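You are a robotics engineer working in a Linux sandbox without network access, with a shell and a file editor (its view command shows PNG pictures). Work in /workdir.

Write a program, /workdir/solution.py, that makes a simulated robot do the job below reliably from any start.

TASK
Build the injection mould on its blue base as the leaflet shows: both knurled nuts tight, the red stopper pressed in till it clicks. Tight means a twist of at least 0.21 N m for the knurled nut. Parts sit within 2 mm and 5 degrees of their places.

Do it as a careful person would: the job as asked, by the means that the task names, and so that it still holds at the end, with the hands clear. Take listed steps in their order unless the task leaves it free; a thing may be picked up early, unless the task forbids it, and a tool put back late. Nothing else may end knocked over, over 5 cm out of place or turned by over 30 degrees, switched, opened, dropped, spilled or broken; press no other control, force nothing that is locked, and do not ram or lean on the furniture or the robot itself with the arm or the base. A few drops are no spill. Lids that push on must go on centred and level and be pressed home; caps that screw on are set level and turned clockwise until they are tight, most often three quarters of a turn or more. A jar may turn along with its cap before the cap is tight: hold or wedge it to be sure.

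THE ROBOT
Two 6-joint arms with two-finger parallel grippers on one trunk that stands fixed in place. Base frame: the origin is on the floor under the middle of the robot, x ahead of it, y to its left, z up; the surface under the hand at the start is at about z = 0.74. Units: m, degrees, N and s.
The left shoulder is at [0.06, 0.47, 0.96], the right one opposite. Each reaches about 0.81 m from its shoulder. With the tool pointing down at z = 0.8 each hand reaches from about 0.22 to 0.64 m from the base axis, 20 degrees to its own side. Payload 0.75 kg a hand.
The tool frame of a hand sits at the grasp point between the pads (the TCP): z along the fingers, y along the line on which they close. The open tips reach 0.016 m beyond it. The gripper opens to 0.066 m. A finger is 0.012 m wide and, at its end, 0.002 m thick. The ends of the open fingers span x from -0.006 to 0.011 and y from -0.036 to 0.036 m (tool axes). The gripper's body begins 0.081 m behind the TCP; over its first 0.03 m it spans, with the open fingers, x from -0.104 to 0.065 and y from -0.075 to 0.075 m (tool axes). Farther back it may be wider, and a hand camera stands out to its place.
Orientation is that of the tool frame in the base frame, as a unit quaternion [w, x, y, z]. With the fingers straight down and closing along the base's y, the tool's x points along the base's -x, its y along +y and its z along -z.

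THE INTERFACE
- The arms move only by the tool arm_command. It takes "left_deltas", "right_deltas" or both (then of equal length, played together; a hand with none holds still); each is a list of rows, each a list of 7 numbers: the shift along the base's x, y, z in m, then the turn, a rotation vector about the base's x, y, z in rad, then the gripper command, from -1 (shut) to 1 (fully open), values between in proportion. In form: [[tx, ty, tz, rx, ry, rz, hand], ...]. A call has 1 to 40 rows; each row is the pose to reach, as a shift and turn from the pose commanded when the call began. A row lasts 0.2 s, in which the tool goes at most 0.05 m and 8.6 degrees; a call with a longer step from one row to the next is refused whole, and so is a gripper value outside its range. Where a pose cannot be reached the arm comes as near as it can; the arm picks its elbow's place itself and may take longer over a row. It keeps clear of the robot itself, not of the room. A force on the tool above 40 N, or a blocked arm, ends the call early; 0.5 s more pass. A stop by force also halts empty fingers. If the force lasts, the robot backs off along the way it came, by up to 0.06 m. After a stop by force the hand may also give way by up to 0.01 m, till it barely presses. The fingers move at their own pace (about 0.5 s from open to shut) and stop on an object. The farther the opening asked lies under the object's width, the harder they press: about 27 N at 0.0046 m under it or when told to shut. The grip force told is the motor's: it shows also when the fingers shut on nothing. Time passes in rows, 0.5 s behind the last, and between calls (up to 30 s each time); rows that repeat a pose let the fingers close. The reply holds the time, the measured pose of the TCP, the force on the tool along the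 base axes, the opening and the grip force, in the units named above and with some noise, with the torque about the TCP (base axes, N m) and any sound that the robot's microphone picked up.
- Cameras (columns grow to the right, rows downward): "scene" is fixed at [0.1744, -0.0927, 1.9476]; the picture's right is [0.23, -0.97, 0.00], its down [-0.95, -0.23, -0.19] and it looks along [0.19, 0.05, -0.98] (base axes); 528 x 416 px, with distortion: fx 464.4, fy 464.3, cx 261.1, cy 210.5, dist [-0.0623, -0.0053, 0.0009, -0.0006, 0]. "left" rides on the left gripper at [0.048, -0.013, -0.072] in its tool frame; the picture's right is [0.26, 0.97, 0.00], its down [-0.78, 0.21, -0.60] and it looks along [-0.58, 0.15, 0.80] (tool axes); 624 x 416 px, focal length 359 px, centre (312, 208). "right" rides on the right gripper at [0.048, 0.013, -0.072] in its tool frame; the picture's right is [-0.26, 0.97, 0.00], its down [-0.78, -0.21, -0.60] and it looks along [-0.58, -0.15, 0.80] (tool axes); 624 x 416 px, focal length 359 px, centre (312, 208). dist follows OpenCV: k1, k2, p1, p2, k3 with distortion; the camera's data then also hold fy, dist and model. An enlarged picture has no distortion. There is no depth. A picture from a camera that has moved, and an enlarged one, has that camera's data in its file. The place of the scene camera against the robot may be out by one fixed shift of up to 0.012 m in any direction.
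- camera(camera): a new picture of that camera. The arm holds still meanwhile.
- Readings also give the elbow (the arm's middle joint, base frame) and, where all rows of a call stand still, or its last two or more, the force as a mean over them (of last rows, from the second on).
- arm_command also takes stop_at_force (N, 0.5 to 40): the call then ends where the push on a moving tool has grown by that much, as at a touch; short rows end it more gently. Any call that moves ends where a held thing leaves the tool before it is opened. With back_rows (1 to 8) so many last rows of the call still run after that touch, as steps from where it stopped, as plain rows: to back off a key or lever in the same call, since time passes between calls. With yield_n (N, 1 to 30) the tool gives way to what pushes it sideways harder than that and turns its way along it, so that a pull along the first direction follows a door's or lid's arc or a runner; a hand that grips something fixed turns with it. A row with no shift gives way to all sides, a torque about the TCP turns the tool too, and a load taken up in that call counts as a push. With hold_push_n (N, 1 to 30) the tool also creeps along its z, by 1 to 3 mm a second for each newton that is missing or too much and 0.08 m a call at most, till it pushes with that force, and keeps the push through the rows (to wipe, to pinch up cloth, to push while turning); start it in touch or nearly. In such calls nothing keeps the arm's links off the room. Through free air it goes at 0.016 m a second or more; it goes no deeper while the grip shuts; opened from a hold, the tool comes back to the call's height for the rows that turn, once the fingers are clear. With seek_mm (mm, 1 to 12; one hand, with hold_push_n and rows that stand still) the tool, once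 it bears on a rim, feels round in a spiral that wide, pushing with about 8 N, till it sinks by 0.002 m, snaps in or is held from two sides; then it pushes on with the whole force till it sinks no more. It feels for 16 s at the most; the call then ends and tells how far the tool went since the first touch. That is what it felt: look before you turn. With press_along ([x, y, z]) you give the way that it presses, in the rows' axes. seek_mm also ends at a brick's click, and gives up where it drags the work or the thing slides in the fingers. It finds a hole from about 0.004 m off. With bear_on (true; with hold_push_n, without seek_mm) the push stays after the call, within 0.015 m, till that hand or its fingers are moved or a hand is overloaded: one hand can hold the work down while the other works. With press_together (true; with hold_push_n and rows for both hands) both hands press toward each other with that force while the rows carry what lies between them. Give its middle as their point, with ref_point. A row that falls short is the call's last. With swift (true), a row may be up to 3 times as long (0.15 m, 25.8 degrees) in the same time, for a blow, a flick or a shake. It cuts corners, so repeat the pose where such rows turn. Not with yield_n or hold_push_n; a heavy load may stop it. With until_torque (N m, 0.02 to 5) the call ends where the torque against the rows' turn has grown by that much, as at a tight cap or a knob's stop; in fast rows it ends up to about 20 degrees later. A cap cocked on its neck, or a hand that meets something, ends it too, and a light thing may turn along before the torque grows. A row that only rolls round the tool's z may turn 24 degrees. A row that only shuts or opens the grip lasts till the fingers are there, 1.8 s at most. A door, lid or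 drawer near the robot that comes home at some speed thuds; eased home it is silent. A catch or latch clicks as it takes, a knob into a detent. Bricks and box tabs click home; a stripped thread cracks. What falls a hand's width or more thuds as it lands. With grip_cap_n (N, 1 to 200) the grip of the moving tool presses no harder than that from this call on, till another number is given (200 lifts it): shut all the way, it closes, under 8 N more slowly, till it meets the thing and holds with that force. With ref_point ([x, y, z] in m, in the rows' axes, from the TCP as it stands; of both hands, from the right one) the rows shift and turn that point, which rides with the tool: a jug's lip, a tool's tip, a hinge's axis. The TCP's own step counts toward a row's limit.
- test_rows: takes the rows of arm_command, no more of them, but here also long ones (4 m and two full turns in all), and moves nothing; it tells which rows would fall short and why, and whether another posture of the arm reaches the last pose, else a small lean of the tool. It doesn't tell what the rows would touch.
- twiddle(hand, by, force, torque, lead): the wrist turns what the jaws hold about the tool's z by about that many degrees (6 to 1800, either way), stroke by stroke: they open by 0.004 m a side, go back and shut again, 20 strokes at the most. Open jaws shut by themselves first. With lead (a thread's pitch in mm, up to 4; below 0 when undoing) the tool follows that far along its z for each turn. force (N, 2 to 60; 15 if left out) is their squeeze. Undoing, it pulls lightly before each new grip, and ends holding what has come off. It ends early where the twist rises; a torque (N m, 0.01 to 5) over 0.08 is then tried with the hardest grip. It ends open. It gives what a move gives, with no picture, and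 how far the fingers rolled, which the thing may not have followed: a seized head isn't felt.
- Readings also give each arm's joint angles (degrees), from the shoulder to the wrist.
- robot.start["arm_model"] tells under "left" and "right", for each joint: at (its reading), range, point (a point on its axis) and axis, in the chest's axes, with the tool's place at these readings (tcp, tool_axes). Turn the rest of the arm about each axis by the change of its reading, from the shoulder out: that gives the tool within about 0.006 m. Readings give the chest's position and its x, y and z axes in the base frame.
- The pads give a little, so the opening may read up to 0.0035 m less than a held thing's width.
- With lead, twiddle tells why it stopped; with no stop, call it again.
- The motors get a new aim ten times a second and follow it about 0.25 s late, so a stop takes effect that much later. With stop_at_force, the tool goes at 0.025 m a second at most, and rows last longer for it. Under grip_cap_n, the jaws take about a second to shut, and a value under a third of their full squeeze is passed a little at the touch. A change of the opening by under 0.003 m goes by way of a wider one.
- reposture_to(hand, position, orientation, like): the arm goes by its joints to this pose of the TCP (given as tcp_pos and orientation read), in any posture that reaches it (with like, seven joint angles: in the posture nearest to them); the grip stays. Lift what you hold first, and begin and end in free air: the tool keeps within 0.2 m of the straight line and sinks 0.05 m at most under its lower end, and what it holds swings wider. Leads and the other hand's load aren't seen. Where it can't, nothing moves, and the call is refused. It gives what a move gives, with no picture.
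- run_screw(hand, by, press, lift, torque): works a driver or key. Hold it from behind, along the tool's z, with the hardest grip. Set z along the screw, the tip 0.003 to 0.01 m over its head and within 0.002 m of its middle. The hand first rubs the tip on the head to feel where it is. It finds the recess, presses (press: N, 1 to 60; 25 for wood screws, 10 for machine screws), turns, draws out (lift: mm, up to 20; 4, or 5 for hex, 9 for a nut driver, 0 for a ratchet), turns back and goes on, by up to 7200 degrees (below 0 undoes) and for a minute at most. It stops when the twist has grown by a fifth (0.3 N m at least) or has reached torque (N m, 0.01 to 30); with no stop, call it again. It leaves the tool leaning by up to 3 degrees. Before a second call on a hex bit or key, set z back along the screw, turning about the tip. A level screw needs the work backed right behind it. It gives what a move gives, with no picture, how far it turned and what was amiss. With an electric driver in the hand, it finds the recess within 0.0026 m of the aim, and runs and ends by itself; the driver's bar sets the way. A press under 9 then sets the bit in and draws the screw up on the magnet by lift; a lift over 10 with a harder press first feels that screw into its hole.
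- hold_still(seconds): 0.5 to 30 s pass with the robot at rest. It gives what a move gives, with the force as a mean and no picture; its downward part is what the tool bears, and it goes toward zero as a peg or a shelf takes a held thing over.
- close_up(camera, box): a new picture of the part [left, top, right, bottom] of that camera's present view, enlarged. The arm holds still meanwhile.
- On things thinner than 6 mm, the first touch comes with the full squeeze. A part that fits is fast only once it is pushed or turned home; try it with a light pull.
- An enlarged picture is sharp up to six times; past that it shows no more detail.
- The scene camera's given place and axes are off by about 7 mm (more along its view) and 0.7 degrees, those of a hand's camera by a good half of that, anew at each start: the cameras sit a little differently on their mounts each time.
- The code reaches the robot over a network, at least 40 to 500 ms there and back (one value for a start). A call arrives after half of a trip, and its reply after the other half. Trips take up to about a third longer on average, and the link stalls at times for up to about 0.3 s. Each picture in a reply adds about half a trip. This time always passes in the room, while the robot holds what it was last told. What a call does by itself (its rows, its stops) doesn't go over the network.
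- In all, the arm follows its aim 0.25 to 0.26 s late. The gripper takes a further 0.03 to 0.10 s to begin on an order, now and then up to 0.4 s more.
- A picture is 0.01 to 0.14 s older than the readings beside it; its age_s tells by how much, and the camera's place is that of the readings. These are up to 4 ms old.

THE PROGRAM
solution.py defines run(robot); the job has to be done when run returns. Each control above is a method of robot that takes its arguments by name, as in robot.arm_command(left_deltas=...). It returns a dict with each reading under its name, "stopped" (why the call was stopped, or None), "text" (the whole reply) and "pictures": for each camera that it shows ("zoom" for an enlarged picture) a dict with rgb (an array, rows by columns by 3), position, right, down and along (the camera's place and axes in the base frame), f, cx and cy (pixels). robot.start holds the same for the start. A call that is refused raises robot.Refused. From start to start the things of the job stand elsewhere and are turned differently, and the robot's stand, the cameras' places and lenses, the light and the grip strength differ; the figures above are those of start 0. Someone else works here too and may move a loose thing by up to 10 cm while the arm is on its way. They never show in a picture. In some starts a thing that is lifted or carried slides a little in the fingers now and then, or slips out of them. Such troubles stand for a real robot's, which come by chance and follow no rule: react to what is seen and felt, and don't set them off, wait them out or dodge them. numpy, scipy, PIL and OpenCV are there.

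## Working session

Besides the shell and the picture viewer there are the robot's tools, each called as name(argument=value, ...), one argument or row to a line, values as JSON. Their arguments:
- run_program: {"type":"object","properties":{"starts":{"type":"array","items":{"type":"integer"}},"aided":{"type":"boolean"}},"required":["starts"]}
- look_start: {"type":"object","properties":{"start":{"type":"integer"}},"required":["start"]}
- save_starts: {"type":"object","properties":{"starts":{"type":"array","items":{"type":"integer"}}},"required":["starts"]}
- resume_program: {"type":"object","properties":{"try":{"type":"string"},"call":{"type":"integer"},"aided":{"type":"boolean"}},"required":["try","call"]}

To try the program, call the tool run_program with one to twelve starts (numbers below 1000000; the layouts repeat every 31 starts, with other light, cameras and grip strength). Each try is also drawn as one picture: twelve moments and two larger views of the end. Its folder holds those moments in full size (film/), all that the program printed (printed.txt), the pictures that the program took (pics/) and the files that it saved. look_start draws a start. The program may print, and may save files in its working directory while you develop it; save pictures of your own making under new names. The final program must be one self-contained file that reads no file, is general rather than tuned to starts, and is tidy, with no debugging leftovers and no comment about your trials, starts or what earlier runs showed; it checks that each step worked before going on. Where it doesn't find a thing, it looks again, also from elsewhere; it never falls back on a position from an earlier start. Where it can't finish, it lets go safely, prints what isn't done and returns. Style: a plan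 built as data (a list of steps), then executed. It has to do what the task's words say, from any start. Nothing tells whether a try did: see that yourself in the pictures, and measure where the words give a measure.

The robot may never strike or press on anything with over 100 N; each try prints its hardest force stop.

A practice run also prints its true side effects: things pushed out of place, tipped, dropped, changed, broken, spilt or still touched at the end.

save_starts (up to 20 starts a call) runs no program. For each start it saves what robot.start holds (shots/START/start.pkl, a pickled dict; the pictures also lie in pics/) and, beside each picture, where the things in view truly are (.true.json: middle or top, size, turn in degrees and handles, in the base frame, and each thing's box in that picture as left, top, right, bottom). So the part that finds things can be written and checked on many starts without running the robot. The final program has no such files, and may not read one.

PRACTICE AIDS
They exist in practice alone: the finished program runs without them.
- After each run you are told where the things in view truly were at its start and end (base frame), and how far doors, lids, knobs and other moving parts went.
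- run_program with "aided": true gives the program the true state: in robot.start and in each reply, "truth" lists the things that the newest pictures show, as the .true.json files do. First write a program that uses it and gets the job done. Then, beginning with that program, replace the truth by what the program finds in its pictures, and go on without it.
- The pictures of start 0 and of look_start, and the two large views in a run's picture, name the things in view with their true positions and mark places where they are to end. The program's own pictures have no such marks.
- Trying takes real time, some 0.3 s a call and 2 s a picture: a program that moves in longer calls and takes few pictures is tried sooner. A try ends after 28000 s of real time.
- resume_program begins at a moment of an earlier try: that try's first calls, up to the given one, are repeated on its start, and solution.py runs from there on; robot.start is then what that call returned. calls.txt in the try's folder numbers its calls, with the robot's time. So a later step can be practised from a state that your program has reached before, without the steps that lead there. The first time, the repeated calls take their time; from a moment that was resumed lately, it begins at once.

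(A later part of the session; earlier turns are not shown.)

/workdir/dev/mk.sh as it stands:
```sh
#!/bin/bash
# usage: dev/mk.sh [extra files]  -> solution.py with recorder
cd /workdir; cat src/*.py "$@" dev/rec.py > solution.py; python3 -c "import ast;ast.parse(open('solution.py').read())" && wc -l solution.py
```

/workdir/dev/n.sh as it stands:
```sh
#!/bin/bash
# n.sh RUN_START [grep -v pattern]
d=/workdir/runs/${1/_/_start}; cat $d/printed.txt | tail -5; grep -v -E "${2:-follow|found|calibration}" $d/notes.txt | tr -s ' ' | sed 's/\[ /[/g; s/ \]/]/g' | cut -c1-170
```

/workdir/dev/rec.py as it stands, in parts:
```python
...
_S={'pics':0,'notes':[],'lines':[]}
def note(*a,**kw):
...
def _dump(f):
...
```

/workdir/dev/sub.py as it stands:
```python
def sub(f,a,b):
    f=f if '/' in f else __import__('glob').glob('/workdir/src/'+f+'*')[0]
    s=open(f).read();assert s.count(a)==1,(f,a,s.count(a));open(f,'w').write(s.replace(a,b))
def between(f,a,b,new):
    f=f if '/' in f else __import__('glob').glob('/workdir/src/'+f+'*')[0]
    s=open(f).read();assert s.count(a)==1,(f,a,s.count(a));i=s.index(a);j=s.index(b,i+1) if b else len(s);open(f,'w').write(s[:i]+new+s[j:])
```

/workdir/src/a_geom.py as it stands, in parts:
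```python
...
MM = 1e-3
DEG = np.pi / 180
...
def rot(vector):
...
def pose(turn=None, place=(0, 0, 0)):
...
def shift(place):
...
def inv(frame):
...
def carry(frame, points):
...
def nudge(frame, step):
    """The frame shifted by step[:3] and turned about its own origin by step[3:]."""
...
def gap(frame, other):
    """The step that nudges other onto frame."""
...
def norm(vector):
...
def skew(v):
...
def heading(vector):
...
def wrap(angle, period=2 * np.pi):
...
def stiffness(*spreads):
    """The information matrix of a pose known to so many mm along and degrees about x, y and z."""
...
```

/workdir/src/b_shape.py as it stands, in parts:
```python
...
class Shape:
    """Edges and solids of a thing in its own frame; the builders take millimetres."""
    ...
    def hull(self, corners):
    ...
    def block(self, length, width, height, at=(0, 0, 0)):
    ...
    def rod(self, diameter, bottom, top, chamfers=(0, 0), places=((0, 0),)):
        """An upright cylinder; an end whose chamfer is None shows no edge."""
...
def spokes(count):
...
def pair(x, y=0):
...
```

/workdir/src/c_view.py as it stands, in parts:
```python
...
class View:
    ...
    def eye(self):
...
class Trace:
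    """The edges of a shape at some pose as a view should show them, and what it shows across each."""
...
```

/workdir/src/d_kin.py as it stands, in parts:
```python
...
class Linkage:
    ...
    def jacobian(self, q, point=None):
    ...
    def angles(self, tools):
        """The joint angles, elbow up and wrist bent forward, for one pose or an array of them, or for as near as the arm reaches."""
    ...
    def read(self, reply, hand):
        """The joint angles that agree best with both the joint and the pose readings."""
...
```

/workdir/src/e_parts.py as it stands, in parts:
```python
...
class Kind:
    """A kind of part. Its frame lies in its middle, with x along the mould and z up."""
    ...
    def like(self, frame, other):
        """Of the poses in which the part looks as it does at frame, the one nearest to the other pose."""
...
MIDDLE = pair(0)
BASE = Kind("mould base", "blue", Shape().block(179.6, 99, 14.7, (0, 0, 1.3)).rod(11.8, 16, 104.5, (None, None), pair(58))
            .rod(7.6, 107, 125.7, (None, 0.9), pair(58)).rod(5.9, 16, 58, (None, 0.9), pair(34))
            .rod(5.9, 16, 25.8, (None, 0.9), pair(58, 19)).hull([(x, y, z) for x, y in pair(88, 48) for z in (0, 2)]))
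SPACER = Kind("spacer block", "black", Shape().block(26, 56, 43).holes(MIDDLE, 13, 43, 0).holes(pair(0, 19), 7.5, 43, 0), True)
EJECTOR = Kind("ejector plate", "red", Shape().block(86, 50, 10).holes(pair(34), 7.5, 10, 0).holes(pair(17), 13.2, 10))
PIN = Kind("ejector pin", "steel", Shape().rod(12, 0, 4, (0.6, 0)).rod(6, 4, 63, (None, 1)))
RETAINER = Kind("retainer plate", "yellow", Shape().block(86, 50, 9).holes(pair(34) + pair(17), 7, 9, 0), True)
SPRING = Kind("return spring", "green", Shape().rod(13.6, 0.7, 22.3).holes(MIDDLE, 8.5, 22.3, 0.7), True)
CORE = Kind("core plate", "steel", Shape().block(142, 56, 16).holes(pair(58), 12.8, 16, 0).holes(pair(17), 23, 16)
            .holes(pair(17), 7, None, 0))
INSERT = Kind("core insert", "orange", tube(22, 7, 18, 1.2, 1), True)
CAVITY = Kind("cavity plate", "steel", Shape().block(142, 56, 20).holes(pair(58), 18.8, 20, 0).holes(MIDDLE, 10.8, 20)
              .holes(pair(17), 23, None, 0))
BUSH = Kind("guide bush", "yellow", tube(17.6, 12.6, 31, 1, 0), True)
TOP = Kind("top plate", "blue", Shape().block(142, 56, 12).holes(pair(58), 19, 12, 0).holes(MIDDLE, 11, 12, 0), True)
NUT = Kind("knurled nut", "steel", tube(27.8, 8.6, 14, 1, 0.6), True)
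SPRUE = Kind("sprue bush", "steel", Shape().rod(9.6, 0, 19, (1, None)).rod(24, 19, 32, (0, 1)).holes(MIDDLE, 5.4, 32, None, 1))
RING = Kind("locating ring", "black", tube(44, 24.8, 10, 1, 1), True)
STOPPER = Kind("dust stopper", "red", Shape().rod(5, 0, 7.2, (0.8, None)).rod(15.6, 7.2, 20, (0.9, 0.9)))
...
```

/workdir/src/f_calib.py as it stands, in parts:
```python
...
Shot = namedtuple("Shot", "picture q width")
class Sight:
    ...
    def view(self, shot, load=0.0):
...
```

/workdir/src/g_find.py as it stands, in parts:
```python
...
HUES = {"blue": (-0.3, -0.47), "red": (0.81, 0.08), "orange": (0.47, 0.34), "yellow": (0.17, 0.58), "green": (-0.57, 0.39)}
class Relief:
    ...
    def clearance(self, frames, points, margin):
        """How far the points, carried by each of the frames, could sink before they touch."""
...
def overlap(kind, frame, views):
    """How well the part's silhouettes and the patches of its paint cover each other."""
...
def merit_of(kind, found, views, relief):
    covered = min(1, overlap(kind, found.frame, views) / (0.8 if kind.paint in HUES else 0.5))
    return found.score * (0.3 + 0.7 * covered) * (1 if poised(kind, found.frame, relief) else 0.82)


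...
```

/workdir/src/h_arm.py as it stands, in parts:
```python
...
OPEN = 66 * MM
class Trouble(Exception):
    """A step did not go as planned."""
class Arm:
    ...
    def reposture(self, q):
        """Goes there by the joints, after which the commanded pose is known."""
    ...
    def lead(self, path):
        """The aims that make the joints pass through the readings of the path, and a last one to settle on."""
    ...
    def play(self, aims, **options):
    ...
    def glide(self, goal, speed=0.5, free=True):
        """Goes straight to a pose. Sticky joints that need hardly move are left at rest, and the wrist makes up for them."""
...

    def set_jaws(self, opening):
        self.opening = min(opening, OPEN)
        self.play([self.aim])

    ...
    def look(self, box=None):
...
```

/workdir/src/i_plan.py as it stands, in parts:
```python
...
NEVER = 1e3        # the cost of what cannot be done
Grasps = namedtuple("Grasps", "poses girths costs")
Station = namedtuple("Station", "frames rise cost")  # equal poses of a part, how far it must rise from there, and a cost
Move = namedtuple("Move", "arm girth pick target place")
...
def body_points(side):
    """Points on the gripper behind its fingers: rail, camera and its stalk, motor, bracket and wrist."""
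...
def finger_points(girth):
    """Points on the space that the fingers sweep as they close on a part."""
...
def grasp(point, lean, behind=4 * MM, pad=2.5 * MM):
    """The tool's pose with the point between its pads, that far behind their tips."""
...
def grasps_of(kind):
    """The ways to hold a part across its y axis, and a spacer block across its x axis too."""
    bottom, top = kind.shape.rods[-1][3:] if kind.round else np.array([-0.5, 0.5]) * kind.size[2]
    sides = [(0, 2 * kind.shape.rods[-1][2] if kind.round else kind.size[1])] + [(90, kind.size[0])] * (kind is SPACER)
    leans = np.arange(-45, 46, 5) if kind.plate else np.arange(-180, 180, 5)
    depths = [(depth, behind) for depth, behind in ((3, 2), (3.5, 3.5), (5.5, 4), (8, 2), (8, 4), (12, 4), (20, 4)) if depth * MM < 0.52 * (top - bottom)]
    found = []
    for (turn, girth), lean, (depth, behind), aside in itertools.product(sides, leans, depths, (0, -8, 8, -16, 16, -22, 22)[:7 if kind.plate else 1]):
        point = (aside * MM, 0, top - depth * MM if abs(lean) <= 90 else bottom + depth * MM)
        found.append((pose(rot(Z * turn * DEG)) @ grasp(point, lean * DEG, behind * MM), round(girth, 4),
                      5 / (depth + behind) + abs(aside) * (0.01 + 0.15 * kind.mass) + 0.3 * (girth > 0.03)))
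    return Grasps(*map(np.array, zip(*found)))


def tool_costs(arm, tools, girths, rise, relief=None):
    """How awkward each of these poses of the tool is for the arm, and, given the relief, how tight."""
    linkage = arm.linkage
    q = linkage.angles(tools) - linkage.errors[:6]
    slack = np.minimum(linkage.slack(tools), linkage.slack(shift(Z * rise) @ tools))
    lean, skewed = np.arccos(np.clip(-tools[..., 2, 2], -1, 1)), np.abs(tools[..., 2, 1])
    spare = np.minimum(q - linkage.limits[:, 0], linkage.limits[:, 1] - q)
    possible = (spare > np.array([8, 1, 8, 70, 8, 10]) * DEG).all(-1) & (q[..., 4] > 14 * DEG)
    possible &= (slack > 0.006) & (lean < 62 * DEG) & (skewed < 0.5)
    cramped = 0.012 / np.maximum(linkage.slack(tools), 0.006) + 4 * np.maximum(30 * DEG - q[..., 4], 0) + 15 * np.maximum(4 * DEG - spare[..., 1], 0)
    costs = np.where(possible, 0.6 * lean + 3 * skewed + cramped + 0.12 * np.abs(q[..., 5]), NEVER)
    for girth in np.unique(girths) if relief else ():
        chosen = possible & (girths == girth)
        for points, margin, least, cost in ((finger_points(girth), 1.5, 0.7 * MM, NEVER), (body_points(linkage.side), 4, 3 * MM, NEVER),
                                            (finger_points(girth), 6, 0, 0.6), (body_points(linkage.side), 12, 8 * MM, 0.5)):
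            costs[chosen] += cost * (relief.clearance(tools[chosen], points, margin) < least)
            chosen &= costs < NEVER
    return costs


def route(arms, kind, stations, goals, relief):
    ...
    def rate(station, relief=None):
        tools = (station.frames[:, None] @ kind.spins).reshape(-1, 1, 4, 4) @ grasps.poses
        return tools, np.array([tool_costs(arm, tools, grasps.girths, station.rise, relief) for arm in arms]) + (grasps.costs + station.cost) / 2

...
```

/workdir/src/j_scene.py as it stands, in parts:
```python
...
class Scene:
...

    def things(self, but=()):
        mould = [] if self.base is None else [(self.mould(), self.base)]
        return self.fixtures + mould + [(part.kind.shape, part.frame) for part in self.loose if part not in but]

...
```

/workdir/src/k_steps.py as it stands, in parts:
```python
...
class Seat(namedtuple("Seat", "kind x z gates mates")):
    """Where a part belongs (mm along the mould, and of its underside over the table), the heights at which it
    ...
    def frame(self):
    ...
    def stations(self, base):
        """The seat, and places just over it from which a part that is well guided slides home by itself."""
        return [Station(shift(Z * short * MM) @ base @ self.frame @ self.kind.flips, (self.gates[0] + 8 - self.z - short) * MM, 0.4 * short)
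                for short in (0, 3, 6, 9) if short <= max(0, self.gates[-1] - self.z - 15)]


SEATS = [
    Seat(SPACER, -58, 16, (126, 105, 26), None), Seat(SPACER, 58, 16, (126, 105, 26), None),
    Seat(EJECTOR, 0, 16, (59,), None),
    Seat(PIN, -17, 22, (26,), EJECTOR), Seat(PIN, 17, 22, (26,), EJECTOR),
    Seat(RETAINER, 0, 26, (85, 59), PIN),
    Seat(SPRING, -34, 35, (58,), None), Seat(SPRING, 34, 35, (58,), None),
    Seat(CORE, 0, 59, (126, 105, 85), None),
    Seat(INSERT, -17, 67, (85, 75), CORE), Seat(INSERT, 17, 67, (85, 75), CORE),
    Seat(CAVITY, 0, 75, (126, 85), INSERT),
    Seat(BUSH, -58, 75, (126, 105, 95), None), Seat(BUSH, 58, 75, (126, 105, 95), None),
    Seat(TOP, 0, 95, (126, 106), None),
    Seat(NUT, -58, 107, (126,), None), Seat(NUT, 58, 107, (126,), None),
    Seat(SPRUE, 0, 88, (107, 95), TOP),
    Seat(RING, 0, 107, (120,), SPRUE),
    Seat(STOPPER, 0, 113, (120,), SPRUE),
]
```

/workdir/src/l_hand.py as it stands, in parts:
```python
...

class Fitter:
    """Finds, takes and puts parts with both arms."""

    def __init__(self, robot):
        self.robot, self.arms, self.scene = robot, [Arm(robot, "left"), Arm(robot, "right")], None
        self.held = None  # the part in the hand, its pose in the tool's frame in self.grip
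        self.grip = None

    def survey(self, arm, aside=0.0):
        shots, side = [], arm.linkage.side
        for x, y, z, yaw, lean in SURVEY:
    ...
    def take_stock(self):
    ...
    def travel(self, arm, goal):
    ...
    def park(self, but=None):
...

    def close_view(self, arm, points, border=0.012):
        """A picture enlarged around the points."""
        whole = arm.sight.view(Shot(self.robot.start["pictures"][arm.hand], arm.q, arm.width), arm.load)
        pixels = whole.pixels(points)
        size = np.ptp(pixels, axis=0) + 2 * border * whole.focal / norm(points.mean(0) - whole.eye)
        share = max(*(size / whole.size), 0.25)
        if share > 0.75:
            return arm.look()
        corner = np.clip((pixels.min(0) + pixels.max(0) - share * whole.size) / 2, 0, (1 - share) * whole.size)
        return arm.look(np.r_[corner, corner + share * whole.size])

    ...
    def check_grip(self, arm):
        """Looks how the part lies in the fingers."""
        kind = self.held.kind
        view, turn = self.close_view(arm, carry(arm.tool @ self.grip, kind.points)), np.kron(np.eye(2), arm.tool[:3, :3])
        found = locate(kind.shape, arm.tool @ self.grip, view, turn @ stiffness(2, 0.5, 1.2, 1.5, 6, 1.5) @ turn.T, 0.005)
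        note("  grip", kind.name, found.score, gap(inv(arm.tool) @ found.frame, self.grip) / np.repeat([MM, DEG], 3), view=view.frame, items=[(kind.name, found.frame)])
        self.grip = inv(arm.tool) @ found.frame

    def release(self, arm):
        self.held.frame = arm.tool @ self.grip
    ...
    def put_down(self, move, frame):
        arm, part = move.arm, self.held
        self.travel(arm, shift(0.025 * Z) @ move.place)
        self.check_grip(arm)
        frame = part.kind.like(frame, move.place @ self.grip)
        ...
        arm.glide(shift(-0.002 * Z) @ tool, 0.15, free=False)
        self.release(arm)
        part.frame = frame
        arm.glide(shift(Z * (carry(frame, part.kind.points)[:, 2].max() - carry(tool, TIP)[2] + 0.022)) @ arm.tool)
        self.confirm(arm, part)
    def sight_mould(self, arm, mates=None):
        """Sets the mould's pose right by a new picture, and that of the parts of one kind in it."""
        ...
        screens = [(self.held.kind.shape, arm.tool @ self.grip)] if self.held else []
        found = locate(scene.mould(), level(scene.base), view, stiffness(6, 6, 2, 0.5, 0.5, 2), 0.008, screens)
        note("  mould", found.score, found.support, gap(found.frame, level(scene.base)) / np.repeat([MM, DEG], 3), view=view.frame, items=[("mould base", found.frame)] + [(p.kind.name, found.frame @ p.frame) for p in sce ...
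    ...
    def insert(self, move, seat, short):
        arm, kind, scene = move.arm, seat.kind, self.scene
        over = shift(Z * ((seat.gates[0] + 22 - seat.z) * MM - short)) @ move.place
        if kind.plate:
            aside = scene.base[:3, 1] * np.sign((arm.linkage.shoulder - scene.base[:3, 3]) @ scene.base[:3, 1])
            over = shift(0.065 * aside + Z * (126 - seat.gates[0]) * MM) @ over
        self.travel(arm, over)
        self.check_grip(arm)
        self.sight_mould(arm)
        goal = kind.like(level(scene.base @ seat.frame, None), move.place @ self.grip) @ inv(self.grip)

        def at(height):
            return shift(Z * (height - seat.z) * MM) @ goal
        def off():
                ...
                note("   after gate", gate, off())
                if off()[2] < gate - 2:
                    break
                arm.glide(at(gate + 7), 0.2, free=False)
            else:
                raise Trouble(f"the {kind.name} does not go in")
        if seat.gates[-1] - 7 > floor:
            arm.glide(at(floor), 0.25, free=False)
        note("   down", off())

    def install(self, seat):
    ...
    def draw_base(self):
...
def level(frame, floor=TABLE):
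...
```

View /tmp/m.png

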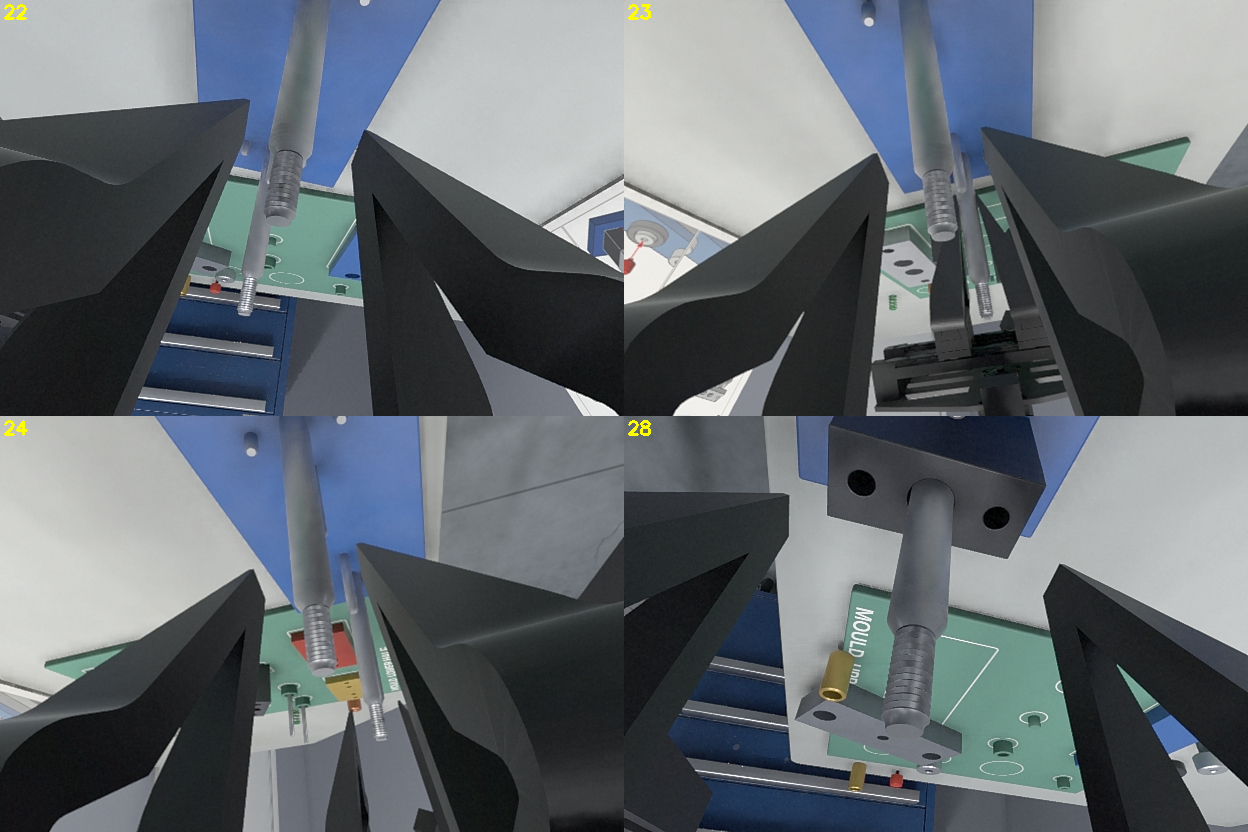

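```bash
cd /workdir && export OMP_NUM_THREADS=1
cat > /tmp/e.py <<'E'
import sys;sys.path.insert(0,'dev')
from sub import *
between('e_p','BASE = Kind','SPACER = Kind','''BASE = Kind("mould base", "blue", Shape().block(179.2, 99.2, 15.5, (0, 0, 1.3)).rod(11.8, 18, 105, (None, None), pair(58))
            .rod(7.6, 109, 126, (None, 0.9), pair(58)).rod(5.9, 18, 59, (None, 0.9), pair(34))
            .rod(5.9, 18, 27, (None, 0.9), pair(58, 19)).hull([(x, y, z) for x, y in pair(87, 47) for z in (0, 17.5)]))
''')
between('k','SEATS = [',None,'''SEATS = [
    Seat(SPACER, -58, 18, (126, 107, 27), None), Seat(SPACER, 58, 18, (126, 107, 27), None),
    Seat(EJECTOR, 0, 18, (60,), None),
    Seat(PIN, -17, 24, (28,), EJECTOR), Seat(PIN, 17, 24, (28,), EJECTOR),
    Seat(RETAINER, 0, 28, (87, 60), PIN),
    Seat(SPRING, -34, 37, (59,), None), Seat(SPRING, 34, 37, (59,), None),
    Seat(CORE, 0, 61, (126, 107, 87), None),
    Seat(INSERT, -17, 69, (87, 77), CORE), Seat(INSERT, 17, 69, (87, 77), CORE),
    Seat(CAVITY, 0, 77, (126, 87), None),
    Seat(BUSH, -58, 77, (126, 107, 97), None), Seat(BUSH, 58, 77, (126, 107, 97), None),
    Seat(TOP, 0, 97, (126, 108), None),
    Seat(NUT, -58, 109, (126,), None), Seat(NUT, 58, 109, (126,), None),
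    Seat(SPRUE, 0, 90, (109, 97), TOP),
    Seat(RING, 0, 109, (122,), SPRUE),
    Seat(STOPPER, 0, 115, (122,), SPRUE),
]
''')
sub('j','''    def things(self, but=()):''','''    def target(self, seat):
        """Where a part has to go to meet its mates as they lie."""
        mates = sorted((part.frame for part in self.fitted if part.kind is seat.mates), key=lambda frame: frame[0, 3]) or [np.eye(4)]
        along = mates[-1][:3, 3] - mates[0][:3, 3] if len(mates) > 1 else mates[0][:3, 0]
        middle = pose(rot(Z * wrap(heading(along), np.pi)), np.mean(mates, 0)[:3, 3] * [1, 1, 0])
        return level(self.base @ middle @ seat.frame, None)

    def things(self, but=()):''')
sub('g','''    covered = min(1, overlap(kind, found.frame, views) / (0.8 if kind.paint in HUES else 0.5))
''','''    covered = min(1, 0.6 * (kind is PIN) + overlap(kind, found.frame, views) / (0.8 if kind.paint in HUES else 0.5))
''')
sub('h','''    def set_jaws(self, opening):''','''    def bear_down(self, force):
        """Presses straight down with about that force (N) on what the tool rests on."""
        give = self.linkage.jacobian(self.q).T @ [0, 0, -force, 0, 0, 0] / self.SPRINGS
        self.play(self.lead([self.q + share * give for share in np.linspace(0, 1, 3 + int(force / 2))[1:]]))

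    def set_jaws(self, opening):''')
between('l','    def close_view(self','        pixels = whole','''    def foreseen(self, arm, q):
        """A view with the geometry that the camera has at those readings."""
        return arm.sight.view(Shot(self.robot.start["pictures"][arm.hand], q, arm.width), arm.load)

    def vantage(self, arm, over, point):
        """A pose near over from which the camera, past the held part, tells best where a point of the mould is."""
        scene, options = self.scene, []
        mould, relief = scene.mould(), scene.relief([self.held])
        lever = np.c_[np.eye(3), skew(scene.base[:3, 3] - point)] * np.array([[1], [1], [0.3]])
        points = np.vstack([carry(self.grip, self.held.kind.points), finger_points(self.girth), body_points(arm.linkage.side)])
        for aside in np.vstack([0 * X, 0.025 * spokes(8), 0.05 * spokes(8), 0.075 * spokes(8)]):
            tool = shift(aside) @ over
            tool[2, 3] += max(0.012 - relief.clearance(tool, points, 6), 0)
            if not options or tool_costs(arm, tool, 0, 0) < NEVER:
                trace = Trace(self.foreseen(arm, arm.angles(tool)), mould, scene.base, [(self.held.kind.shape, tool @ self.grip)])
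                slopes = trace.slopes(scene.base)
                spread = np.trace(lever @ np.linalg.solve(slopes.T * trace.weight @ slopes / 6 + MOULD_PRIOR, lever.T))
                options.append((spread + (0.006 * norm(gap(tool, over))) ** 2, tool))
        note("  vantage", options[0][0] ** 0.5 / MM, min(o[0] for o in options) ** 0.5 / MM, gap(min(options, key=lambda option: option[0])[1], over)[:3] / MM)
        return min(options, key=lambda option: option[0])[1]

    def close_view(self, arm, points, border=0.012):
        """A picture enlarged around the points."""
        whole = self.foreseen(arm, arm.q)
''')
sub('l','stiffness(6, 6, 2, 0.5, 0.5, 2), 0.008, screens)','MOULD_PRIOR, 0.008, screens)')
sub('l','''

class Fitter:''','''MOULD_PRIOR = stiffness(4, 4, 1.5, 0.3, 0.3, 1)


class Fitter:''')
between('l','        over = shift(Z * ((seat.gates[0] + 22','        def at(height)','''        over = shift(Z * ((seat.gates[0] + 22 - seat.z) * MM - short)) @ move.place
        self.travel(arm, self.vantage(arm, over, scene.target(seat)[:3, 3]))
        self.check_grip(arm)
        self.sight_mould(arm)
        goal = kind.like(scene.target(seat), move.place @ self.grip) @ inv(self.grip)

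''')
sub('l','''        if kind.plate:
            arm.glide(at(144))
''','''        if norm(off()[:2]) > 8:
            self.travel(arm, at(off()[2]))
''')
sub('l','''            else:
                raise Trouble(f"the {kind.name} does not go in")
''','''            else:
                raise Trouble(f"the {kind.name} does not go in")
        if kind is NUT:
            return
''')
sub('l','''                if off()[2] < gate - 2:
''','''                if off()[2] < gate - 2 or kind in (NUT, STOPPER) and attempt == 2:
''')
sub('l','''        self.release(arm)
        arm.glide(shift(0.035 * Z) @ arm.tool)
''','''        _explore(self, arm, seat)
        self.release(arm)
        arm.glide(shift(0.035 * Z) @ arm.tool)
''')
sub('l','''view=view.frame, items=[(kind.name, found.frame)])
        return True
''','''view=view.frame, items=[(kind.name, found.frame)])
        part.frame = nudge(part.frame, gap(inv(scene.base) @ found.frame, part.frame) * [1, 1, 0, 0, 0, not kind.round])
        return True
''')
sub('i','''    leans = np.arange(-45, 46, 5) if kind.plate else np.arange(-180, 180, 5)
''','''    leans = np.arange(-45, 46, 5) if kind.plate else np.arange(-180, 180, 5)
''')
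sub('i','grasp(point, lean * DEG, behind * MM), round','grasp(point, lean * DEG, behind * MM, 0 if kind is NUT else 2.5 * MM), round')
sub('i','''Station = namedtuple("Station", "frames rise cost")  # equal poses of a part, how far it must rise from there, and a cost''',
'''Station = namedtuple("Station", "frames rise cost lean", defaults=[62 * DEG])  # equal poses of a part, how far it must rise from there''')
sub('i','def tool_costs(arm, tools, girths, rise, relief=None):','def tool_costs(arm, tools, girths, rise, relief=None, most=62 * DEG):')
sub('i','(lean < 62 * DEG)','(lean < most)')
sub('i','station.rise, relief) for arm','station.rise, relief, station.lean) for arm')
sub('k','* MM, 0.4 * short)','* MM, 0.4 * short,\n                        (3 if self.kind is NUT else 62) * DEG)')
E
python3 /tmp/e.py
cat > dev/x5.py <<'E'


def _truth(f, kind):
    T=_S.get('truth') or []
    b=[t for t in T if t['name']=='mould base']
    for t in T:
        if b and t['name']==kind.name and norm(np.subtract(t['centre'],b[0]['centre'])[:2])<.1: note('  TRUE',t['name'],np.subtract(t['centre'],b[0]['centre'])[:2]/MM,(np.array(t['foot_top_z'])-.74)/MM,t['tilt'],t['yaw']-b[0]['yaw'])
def _explore(f, arm, seat):
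    kind=seat.kind
    if kind is NUT:
        arm.look()
        for k in range(4):
            z=arm.tool[2,3]
            arm.read(f.robot.twiddle(hand=arm.hand,by=720 if k else 360,lead=1.25,torque=0.3))
            note('TWIDDLE',(arm.tool[2,3]-z)/MM,arm.q/DEG,arm.reply['stopped'],arm.reply['text'][:300])
            arm.look()
            if arm.reply['stopped']: break
        arm.opening=arm.width
        arm.read(f.robot.arm_command(**{arm.hand+'_deltas':[[0,0,z,0,0,0,2*.04/OPEN-1] for z in (0,.005,.015,.025,.025)]}))
        arm.reposture(arm.q)
    if kind is STOPPER:
        for force in (5,10,15,20):
            arm.bear_down(force)
            note('PRESS',force,(arm.tool@f.grip)[2,3]/MM-740-10,arm.reply[arm.hand+'_ft_force'],arm.reply['text'][:200],[l for l in arm.reply['text'].split('\n') if 'click' in l])
            arm.look()
            if 'click' in arm.reply['text']: break
        arm.play(arm.lead([arm.q]*2))
def run(robot):
    f=Fitter(robot);f.take_stock()
    while not f.draw_base(): pass
    for k,seat in enumerate(SEATS):
        note('STEP',k,seat.kind.name,seat.x,state=_dump(f))
        for attempt in range(6):
            try:
                if f.install(seat): break
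            except Trouble as t:
                note('TROUBLE',str(t))
                if f.held: raise
        else: raise Trouble('gave up')
        _truth(f,seat.kind)
    note('STEP',20,state=_dump(f))
    f.park()
E
dev/mk.sh dev/x5.py
```

```text
1733 solution.py
```

run_program(
  starts=[22,14,1,12],
  aided=true,
)

```text
start 22: the program ran to its end; ended at 662 s after 301 calls; force stops 0; side effects: mould bush1 is still touched; picture: runs/015_start22/film.png
truly, at the start (base frame, m): mould base middle [0.487, -0.028, 0.803], turned -94.0 degrees; ejector plate middle [0.385, 0.185, 0.753], turned -90.0 degrees; retainer plate middle [0.385, 0.32, 0.752], turned -90.0 degrees; core plate middle [0.595, 0.2, 0.756], turned -90.0 degrees; cavity plate middle [0.368, -0.311, 0.758], turned 154.0 degrees; top plate middle [0.595, -0.25, 0.754], turned -90.0 degrees; spacer block middle [0.536, 0.158, 0.769], turned -5.0 degrees; ejector pin middle [0.46, 0.345, 0.779], turned -90.0 degrees; return spring middle [0.688, 0.371, 0.751], turned 109.0 degrees; core insert middle [0.397, 0.421, 0.749], turned 6.0 degrees; guide bush middle [0.363, -0.483, 0.755], turned 76.0 degrees; spacer block middle [0.459, 0.116, 0.769], turned -53.0 degrees; ejector pin middle [0.46, 0.285, 0.779], turned -90.0 degrees; return spring middle [0.496, 0.426, 0.751], turned -84.0 degrees; core insert middle [0.598, 0.314, 0.757], turned -13.0 degrees; guide bush middle [0.321, -0.225, 0.763], turned 170.0 degrees
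truly, at the end (base frame, m): mould base middle [0.341, 0.004, 0.803], turned -89.0 degrees; retainer plate middle [0.341, 0.004, 0.772], turned -89.0 degrees; core plate middle [0.341, 0.004, 0.809], turned -89.0 degrees; cavity plate middle [0.341, 0.005, 0.827], turned -89.0 degrees; top plate middle [0.595, -0.25, 0.754], turned -90.0 degrees; spacer block middle [0.342, -0.054, 0.779], turned -89.0 degrees; ejector pin middle [0.34, 0.021, 0.795], turned -133.0 degrees; core insert middle [0.341, 0.021, 0.818], turned -52.0 degrees; guide bush middle [0.363, -0.483, 0.755], turned 76.0 degrees; spacer block middle [0.339, 0.062, 0.779], turned -89.0 degrees; ejector pin middle [0.341, -0.013, 0.795], turned -116.0 degrees; core insert middle [0.341, -0.013, 0.818], turned -48.0 degrees; guide bush middle [0.343, -0.053, 0.855], turned -172.0 degrees; sprue bush middle [0.658, -0.25, 0.756], turned -40.0 degrees; locating ring middle [0.685, -0.328, 0.745], turned 125.0 degrees; knurled nut middle [0.685, -0.421, 0.747], turned -101.0 degrees
Traceback (most recent call last):
  File "solution.py", line 1726, in run
    try: _run(r)
         ~~~~^^^
  File "solution.py", line 1689, in run
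    if f.install(seat): break
       ~~~~~~~~~^^^^^^
  File "solution.py", line 1570, in install
    self.insert(move, seat, stations[move.target].frames[0][2, 3] - stations[1].frames[0][2, 3])
    ~~~~~~~~~~~^^^^^^^^^^^^^^^^^^^^^^^^^^^^^^^^^^^^^^^^^^^^^^^^^^^^^^^^^^^^^^^^^^^^^^^^^^^^^^^^^
  File "solution.py", line 1546, in insert
    raise Trouble(f"the {kind.name} does not go in")
<run_path>.Trouble: the guide bush does not go in

start 14: the program ran to its end; ended at 220 s after 98 calls; force stops 0; side effects: mould spacer0 is still touched; picture: runs/015_start14/film.png
truly, at the start (base frame, m): mould base middle [0.507, 0.059, 0.803], turned -93.0 degrees; ejector plate middle [0.393, 0.21, 0.753], turned 160.0 degrees; retainer plate middle [0.419, 0.533, 0.749], turned 68.0 degrees; core plate middle [0.595, 0.3, 0.756], turned -90.0 degrees; cavity plate middle [0.39, -0.15, 0.758], turned -90.0 degrees; top plate middle [0.554, -0.243, 0.754], turned 93.0 degrees; spacer block middle [0.51, 0.21, 0.769], turned 27.0 degrees; ejector pin middle [0.46, 0.445, 0.779], turned -90.0 degrees; return spring middle [0.542, 0.31, 0.759], turned 34.0 degrees; core insert middle [0.677, 0.415, 0.749], turned -38.0 degrees; guide bush middle [0.444, -0.322, 0.763], turned -41.0 degrees; spacer block middle [0.405, 0.133, 0.761], turned -70.0 degrees; ejector pin middle [0.46, 0.385, 0.779], turned -90.0 degrees; return spring middle [0.464, 0.254, 0.759], turned -154.0 degrees; core insert middle [0.674, 0.531, 0.749], turned -55.0 degrees; guide bush middle [0.666, -0.155, 0.755], turned -110.0 degrees
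truly, at the end (base frame, m): mould base middle [0.342, 0.044, 0.803], turned -89.0 degrees; ejector plate middle [0.393, 0.21, 0.753], turned 160.0 degrees; retainer plate middle [0.419, 0.533, 0.749], turned 68.0 degrees; core plate middle [0.595, 0.3, 0.756], turned -90.0 degrees; cavity plate middle [0.39, -0.15, 0.758], turned -90.0 degrees; top plate middle [0.554, -0.243, 0.754], turned 93.0 degrees; spacer block middle [0.344, -0.014, 0.796], turned -89.0 degrees; ejector pin middle [0.46, 0.445, 0.779], turned -90.0 degrees; return spring middle [0.542, 0.31, 0.759], turned 34.0 degrees; core insert middle [0.677, 0.415, 0.749], turned -38.0 degrees; guide bush middle [0.444, -0.322, 0.763], turned -41.0 degrees; spacer block middle [0.401, 0.297, 0.769], turned -119.0 degrees; ejector pin middle [0.46, 0.385, 0.779], turned -90.0 degrees; return spring middle [0.464, 0.254, 0.759], turned -154.0 degrees; core insert middle [0.674, 0.531, 0.749], turned -55.0 degrees; guide bush middle [0.666, -0.155, 0.755], turned -110.0 degrees
Traceback (most recent call last):
  File "solution.py", line 1726, in run
    try: _run(r)
         ~~~~^^^
  File "solution.py", line 1689, in run
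    if f.install(seat): break
       ~~~~~~~~~^^^^^^
  File "solution.py", line 1570, in install
    self.insert(move, seat, stations[move.target].frames[0][2, 3] - stations[1].frames[0][2, 3])
    ~~~~~~~~~~~^^^^^^^^^^^^^^^^^^^^^^^^^^^^^^^^^^^^^^^^^^^^^^^^^^^^^^^^^^^^^^^^^^^^^^^^^^^^^^^^^
  File "solution.py", line 1546, in insert
    raise Trouble(f"the {kind.name} does not go in")
<run_path>.Trouble: the spacer block does not go in

start 1: the program ran to its end; ended at 361 s after 175 calls; force stops 0; side effects: none; picture: runs/015_start1/film.png
truly, at the start (base frame, m): mould base middle [0.518, -0.015, 0.803], turned -84.0 degrees; ejector plate middle [0.336, 0.093, 0.751], turned -84.0 degrees; retainer plate middle [0.445, 0.457, 0.744], turned 44.0 degrees; core plate middle [0.595, 0.2, 0.756], turned -90.0 degrees; cavity plate middle [0.39, -0.25, 0.758], turned -90.0 degrees; top plate middle [0.566, -0.325, 0.754], turned 80.0 degrees; spacer block middle [0.4, 0.08, 0.766], turned 169.0 degrees; ejector pin middle [0.46, 0.345, 0.779], turned -90.0 degrees; return spring middle [0.659, 0.311, 0.751], turned -143.0 degrees; core insert middle [0.544, 0.3, 0.757], turned 39.0 degrees; guide bush middle [0.648, -0.252, 0.763], turned -25.0 degrees; spacer block middle [0.345, -0.026, 0.761], turned -103.0 degrees; ejector pin middle [0.46, 0.285, 0.779], turned -90.0 degrees; return spring middle [0.575, 0.106, 0.759], turned -56.0 degrees; core insert middle [0.71, 0.313, 0.749], turned 22.0 degrees; guide bush middle [0.679, -0.436, 0.755], turned 78.0 degrees
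truly, at the end (base frame, m): mould base middle [0.343, 0.005, 0.803], turned -89.0 degrees; ejector plate middle [0.344, 0.005, 0.763], turned -89.0 degrees; retainer plate middle [0.445, 0.457, 0.744], turned 44.0 degrees; core plate middle [0.595, 0.2, 0.756], turned -90.0 degrees; cavity plate middle [0.39, -0.25, 0.758], turned -90.0 degrees; top plate middle [0.566, -0.325, 0.754], turned 80.0 degrees; spacer block middle [0.344, -0.053, 0.779], turned 91.0 degrees; ejector pin middle [0.46, 0.345, 0.779], turned -90.0 degrees; guide bush middle [0.648, -0.252, 0.763], turned -25.0 degrees; spacer block middle [0.343, 0.063, 0.779], turned 91.0 degrees; ejector pin middle [0.344, -0.012, 0.795], turned -118.0 degrees; return spring middle [0.575, 0.106, 0.759], turned -56.0 degrees; guide bush middle [0.679, -0.436, 0.755], turned 78.0 degrees; sprue bush middle [0.308, -0.267, 0.756], turned -132.0 degrees; locating ring middle [0.305, -0.325, 0.75], turned 77.0 degrees; knurled nut middle [0.455, -0.5, 0.747], turned -96.0 degrees
Traceback (most recent call last):
  File "solution.py", line 1726, in run
    try: _run(r)
         ~~~~^^^
  File "solution.py", line 1693, in run
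    else: raise Trouble('gave up')
          ^^^^^^^^^^^^^^^^^^^^^^^^
<run_path>.Trouble: gave up

start 12: the program ran to its end; ended at 482 s after 252 calls; force stops 0; side effects: none; picture: runs/015_start12/film.png
truly, at the start (base frame, m): mould base middle [0.5, -0.007, 0.803], turned -93.0 degrees; ejector plate middle [0.315, 0.112, 0.752], turned 111.0 degrees; retainer plate middle [0.385, 0.32, 0.752], turned -90.0 degrees; core plate middle [0.595, 0.2, 0.756], turned -90.0 degrees; cavity plate middle [0.369, -0.281, 0.758], turned 0.0 degrees; top plate middle [0.595, -0.25, 0.754], turned -90.0 degrees; spacer block middle [0.361, 0.009, 0.761], turned 123.0 degrees; ejector pin middle [0.46, 0.345, 0.779], turned -90.0 degrees; return spring middle [0.43, 0.112, 0.759], turned 74.0 degrees; core insert middle [0.375, 0.405, 0.753], turned -81.0 degrees; guide bush middle [0.346, -0.348, 0.763], turned -22.0 degrees; spacer block middle [0.488, 0.145, 0.769], turned -90.0 degrees; ejector pin middle [0.46, 0.285, 0.779], turned -90.0 degrees; return spring middle [0.506, 0.433, 0.751], turned -32.0 degrees; core insert middle [0.459, 0.467, 0.749], turned 170.0 degrees; guide bush middle [0.479, -0.476, 0.755], turned 24.0 degrees
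truly, at the end (base frame, m): mould base middle [0.353, 0.003, 0.803], turned -94.0 degrees; ejector plate middle [0.353, 0.003, 0.763], turned 85.0 degrees; retainer plate middle [0.353, 0.003, 0.772], turned -95.0 degrees; core plate middle [0.353, 0.003, 0.809], turned -94.0 degrees; cavity plate middle [0.369, -0.281, 0.758], turned 0.0 degrees; top plate middle [0.595, -0.25, 0.754], turned -90.0 degrees; spacer block middle [0.349, -0.055, 0.779], turned 86.0 degrees; ejector pin middle [0.354, 0.019, 0.795], turned -139.0 degrees; core insert middle [0.352, -0.014, 0.818], turned 119.0 degrees; guide bush middle [0.346, -0.348, 0.763], turned -22.0 degrees; spacer block middle [0.357, 0.061, 0.779], turned -94.0 degrees; core insert middle [0.488, 0.414, 0.75], turned 178.0 degrees; guide bush middle [0.479, -0.476, 0.755], turned 24.0 degrees; sprue bush middle [0.711, -0.324, 0.756], turned 63.0 degrees; locating ring middle [0.496, -0.385, 0.753], turned 66.0 degrees; knurled nut middle [0.66, -0.307, 0.751], turned -163.0 degrees
^^^^^^^^^^^^^^^^^^^^^^^^^^^^^^^^^^^^^^^^^^^^^^^^^^^^^^^^
  File "solution.py", line 1521, in insert
    self.travel(arm, self.vantage(arm, over, scene.target(seat)[:3, 3]))
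    ~~~~~~~~~~~^^^^^^^^^^^^^^^^^^^^^^^^^^^^^^^^^^^^^^^^^^^^^^^^^^^^^^^^^
  File "solution.py", line 1396, in travel
    arm.follow(way_to(arm, goal, self.scene.relief([self.held]), cargo))
    ~~~~~~~~~~^^^^^^^^^^^^^^^^^^^^^^^^^^^^^^^^^^^^^^^^^^^^^^^^^^^^^^^^^^
  File "solution.py", line 1037, in follow
    self.play(self.lead(path))
    ~~~~~~~~~^^^^^^^^^^^^^^^^^
  File "solution.py", line 1032, in play
    drive({self: aims}, **options)
    ~~~~~^^^^^^^^^^^^^^^^^^^^^^^^^
  File "solution.py", line 1097, in drive
    raise Trouble("the arm was stopped: " + reply["stopped"])
<run_path>.Trouble: the arm was stopped: stopped in row 13 (left hand): the held thing left the tool; the commanded pose is now the measured one
```

```bash
cd /workdir; tail -1 runs/015_start22/notes.txt; dev/n.sh 015_22 'follow|found|calibration|before gate|vantage|gripped' | sed -n '/STEP 3/,$p' | cut -d' ' -f4- | head -130
```

```text
 662.2 c301 p75 real 1316 s cpu 34 s
p36 STEP 3 ejector pin -17
p36 route ejector pin [0, 1] 3.09 left lean 4 4 slack 180 61 roll 5 -2 tip [0.35 0. 6.52] checked 2 2
p37 confirm ejector pin 0.39 [1.7 -0.16 0.11 -0.08 0.1 0.]
p37 search [(array([0.71829309, 0.12199418, 0.74600513]), np.float64(0.3322825910586088))]
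p38 grip ejector pin 0.68 [-0.54 0.08 0.46 0.02 -1.71 -0.]
p39 mould 0.63 185.97 [0.81 -0.44 -1.23 0.07 0.18 -0.34]
p39 after gate 28 [0.56 -0.66 23.26 -0.15 -0.15 -0.]
p39 down [0.56 -0.66 23.26 -0.15 -0.15 -0.]
p40 mould 0.66 182.04 [-0.99 0.7 -1.57 -0.26 -0.09 0.37]
p40 seated ejector pin 0.66 [0.1 0.03 -0.41 0.12 -0.42 -0.]
p40 TRUE ejector pin [0. -16.] [24. 87.] 0 -27.00
p40 STEP 4 ejector pin 17
p40 route ejector pin [0, 1] 2.95 left lean 0 0 slack 183 73 roll -2 0 tip [0. 0. 6.5] checked 2 2
p41 confirm ejector pin 0.40 [0.75 0.23 0. -0.03 -0.03 0.]
p41 search []
p42 grip ejector pin 0.60 [-2.2 0.11 0.34 -0.05 -2.23 -0.]
p43 mould 0.59 142.90 [0.78 -0.72 -0.24 0.08 -0.19 -0.28]
p43 after gate 28 [0.42 -0.27 22.5 -0.27 -0.12 -0.01]
p43 down [0.42 -0.27 22.5 -0.27 -0.12 -0.01]
p44 mould 0.62 219.87 [-0.17 -0.16 -0.38 0.03 -0.14 -0.]
p44 seated ejector pin 0.70 [-0.26 -0.23 -2.18 0.69 -0.64 -0.]
p44 TRUE ejector pin [-1. 17.] [24. 87.] 0 -44.00
p44 TRUE ejector pin [0. -16.] [24. 87.] 0 -27.00
p44 STEP 5 retainer plate 0
p44 route retainer plate [0, 1] 4.79 left lean 1 0 slack 234 46 roll 62 27 tip [16. 0. -2.5] checked 3 5
p45 confirm retainer plate 0.82 [2.78 -0.68 0.42 -0.61 -2.11 -0.05]
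p46 grip retainer plate 0.83 [-0.48 -0.04 0.15 -0.31 -0.01 -0.04]
p47 mould 0.62 154.12 [0.13 -0.22 -1.26 0.12 0. -0.2]
p47 after gate 87 [0.56 -0.41 80.15 0.1 -0.35 -0.33]
p47 after gate 60 [1.9 -2.47 60.71 -0.6 -0.65 -0.27]
p47 after gate 60 [0.8 -1.74 60.68 -0.41 -0.35 -0.23]
p47 after gate 60 [-0.37 0.1 54.88 0.4 0.07 -0.14]
p47 down [-0.15 0.26 28.45 0.23 0.06 -0.16]
p48 mould 0.64 226.52 [-0.59 0.57 -1.02 0.18 -0.01 0.37]
p48 seated retainer plate 0.87 [-0.75 -0.2 0.41 0.14 0.46 -0.89]
p48 TRUE retainer plate [0. 0.] [28. 37.] 0 0.00
p48 STEP 6 return spring -34
p48 route return spring [0, 1] 4.13 left lean 5 4 slack 185 45 roll -7 28 tip [0.17 0. 0.81] checked 3 4
p49 confirm return spring 0.70 [2.08 0.07 -0.34 -0.11 -0.04 -0.04]
p50 grip return spring 0.49 [-0.39 0.1 -1. 0.45 -1.91 -0.03]
p51 mould 0.70 141.52 [0.28 0.62 -0.48 -0.39 -0.12 -0.08]
p51 after gate 59 [-0.39 0.18 51.46 0.07 0.39 0.16]
p51 down [0.6 -0.62 36.94 -0.22 0.21 0.22]
p52 mould 0.61 186.91 [-0.67 0.18 -0.2 0.12 -0.09 0.41]
p52 seated return spring 0.66 [0.05 -0.08 -1.34 1.43 -1.61 0.]
p52 TRUE return spring [0. -33.] [37. 60.] 0 -83.00
p52 STEP 7 return spring 34
p52 route return spring [0, 1] 4.97 left lean 15 14 slack 25 42 roll -155 25 tip [-1.04 0. -1.06] checked 4 4
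p53 confirm return spring 0.63 [-0.17 0.26 -0.07 0.14 0.18 -0.02]
p54 grip return spring 0.57 [0.98 0.1 -0.58 -0.11 0.97 -0.03]
p55 mould 0.65 252.72 [0.82 -1.35 -1.2 0.22 -0.26 -0.62]
p55 after gate 59 [0.05 -0.28 53.8 -0.29 0.04 -0.1]
p55 down [0.39 -0.38 37.41 -0.34 0.04 -0.17]
p56 mould 0.63 354.39 [-0.21 0.23 -1.38 0.21 -0.24 -0.04]
p56 seated return spring 0.64 [-0.63 0.38 0.1 0.76 -1.4 -0.]
p56 TRUE return spring [-2. 33.] [37. 60.] 0 -40.00
p56 TRUE return spring [0. -33.] [37. 60.] 0 -83.00
p56 STEP 8 core plate 0
p56 route core plate [0, 1] 4.29 left lean 10 9 slack 23 89 roll 68 33 tip [0.69 0. -3.94] checked 2 5
p57 confirm core plate 0.78 [0.28 -0.19 -0.64 0.15 -0.04 0.19]
p58 grip core plate 0.72 [-0.26 0.01 0.29 -0.36 0.17 0.26]
p59 mould 0.63 50.95 [0.56 0.76 0.67 0.05 0.21 -0.04]
p59 after gate 126 [0.6 0.19 119.25 -0.19 -0.04 -0.09]
p59 after gate 107 [-0.43 -0.33 101.13 -0.39 0.28 0.3]
p59 after gate 87 [-0.62 -0.44 82.43 -0.17 -0.01 -0.11]
p59 down [-0.18 -0.59 59.41 -0.01 0.06 -0.12]
p60 mould 0.61 194.16 [-0.77 0.01 -0.4 -0.07 0.06 0.2]
p60 seated core plate 0.68 [-0.24 -0.08 -0.45 -0.05 0.11 -0.31]
p60 TRUE core plate [0. 0.] [61. 77.] 0 0.00
p60 STEP 9 core insert -17
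p60 route core insert [0, 1] 3.76 left lean 5 4 slack 64 59 roll 6 -2 tip [0.31 0. 0.81] checked 2 2
p61 confirm core insert 0.64 [0.3 -0. -0.03 -0.24 0.31 0.02]
p62 grip core insert 0.76 [0.05 -0.03 -0.22 0.54 -0.04 -0.04]
p63 mould 0.59 180.88 [0.46 -0.46 -1.55 0.16 0.11 -0.13]
p63 after gate 87 [0.79 -0.29 80.49 0.04 0.05 0.11]
p63 after gate 77 [0.83 -0.99 77. -0.17 0.05 0.16]
p63 after gate 77 [0.32 -0.21 70.13 -0.11 0.38 0.21]
p63 down [0.45 -0.37 69.84 -0.03 0.11 0.03]
p64 mould 0.62 210.44 [-0.21 0.21 -0.22 0.3 0.16 0.48]
p64 seated core insert 0.81 [-0.31 -0.2 -0.44 -0.27 0.1 0.]
p64 TRUE core insert [0. -17.] [69. 87.] 0 41.00
p64 STEP 10 core insert 17
p64 route core insert [0, 1] 3.45 left lean 0 0 slack 262 70 roll -7 0 tip [0. 0. 0.8] checked 2 2
p65 confirm core insert 0.61 [3.03 0.27 0.09 -0.07 -0.34 0.01]
p66 grip core insert 0.77 [-0.36 -0.02 -0.32 0.04 -0.35 0.]
p67 mould 0.65 216.01 [0.23 -0.57 -0.45 0.09 -0.08 -0.27]
p67 after gate 87 [0.56 0.64 79.88 0.06 0.1 0.02]
p67 after gate 77 [0.45 0.64 68.99 0.05 0.09 0.02]
p67 down [0.37 0.71 68.56 0.09 0.12 0.01]
p68 mould 0.56 142.95 [-0.24 0.42 -1.08 0.19 0.13 -0.09]
p68 seated core insert 0.76 [0.21 -0.34 0.07 0.5 0.3 -0.]
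p68 TRUE core insert [0. 17.] [69. 87.] 0 37.00
p68 TRUE core insert [0. -17.] [69. 87.] 0 41.00
p68 STEP 11 cavity plate 0
p68 route cavity plate [0, 1] 3.75 right lean 0 0 slack 251 44 roll 58 -27 tip [0. 0. -2.] checked 2 2
p69 confirm cavity plate 0.75 [-0.3 -0.99 -1.56 0.27 0.12 -0.11]
p70 grip cavity plate 0.74 [0.28 0.12 6.53 -0.2 0.43 0.11]
p71 mould 0.67 60.62 [0.06 -0.24 -0.6 0.01 -0.17 0.03]
p71 after gate 126 [-0.16 -0.47 118.3 0.08 0.25 -0.01]
p71 after gate 87 [-0.68 -0.41 82. 0.28 0.34 -0.05]
p71 down [0.89 1.58 81.22 0.76 -0.05 -0.01]
p72 mould 0.70 118.75 [0.28 1.65 -1.02 -0.18 0.53 0.08]
p72 seated cavity plate 0.78 [0.13 -0.09 -0.2 -0.7 -0.09 -0.06]
p72 TRUE cavity plate [0. 2.] [77. 97.] 0 0.00
p72 STEP 12 guide bush -58
p72 route guide bush [0, 1] 3.83 right lean 0 0 slack 241 87 roll 3 -1 tip [0. 0. 5.] checked 3 3
p73 confirm guide bush 0.64 [-1.2 -0.94 0.73 -0.18 -0.17 -0.06]
p74 grip guide bush 0.58 [0.21 0.35 0.04 0.39 -0.27 0.]
p75 mould 0.61 181.99 [-0.23 -0.07 0.11 -0.54 -0.25 0.12]
p75 after gate 126 [-0.11 0.13 118.52 -0.14 0.41 -0.08]
p75 after gate 107 [0.96 0.13 103.77 0.1 0.12 -0.15]
p75 after gate 97 [0.87 -0.13 96.12 0.03 0.14 -0.14]
p75 after gate 97 [0.82 -0.1 96.03 -0.02 0.09 -0.03]
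p75 after gate 97 [0.89 -0.01 96.05 -0.09 0.17 -0.04]
p75 after gate 97 [1.08 0.09 95.97 0.2 0.16 -0.13]
p75 after gate 97 [1.2 0.09 95.95 -0.02 -0.09 0.08]
p75 after gate 97 [1.03 0.03 95.93 -0.1 0.03 0.06]
p75 TROUBLE the guide bush does not go in
p75 Traceback (most recent call last):
line 1726, in run


line 1689, in run
break

line 1570, in install
stations[move.target].frames[0][2, 3] - stations[1].frames[0][2, 3])

line 1546, in insert
{kind.name} does not go in")
```

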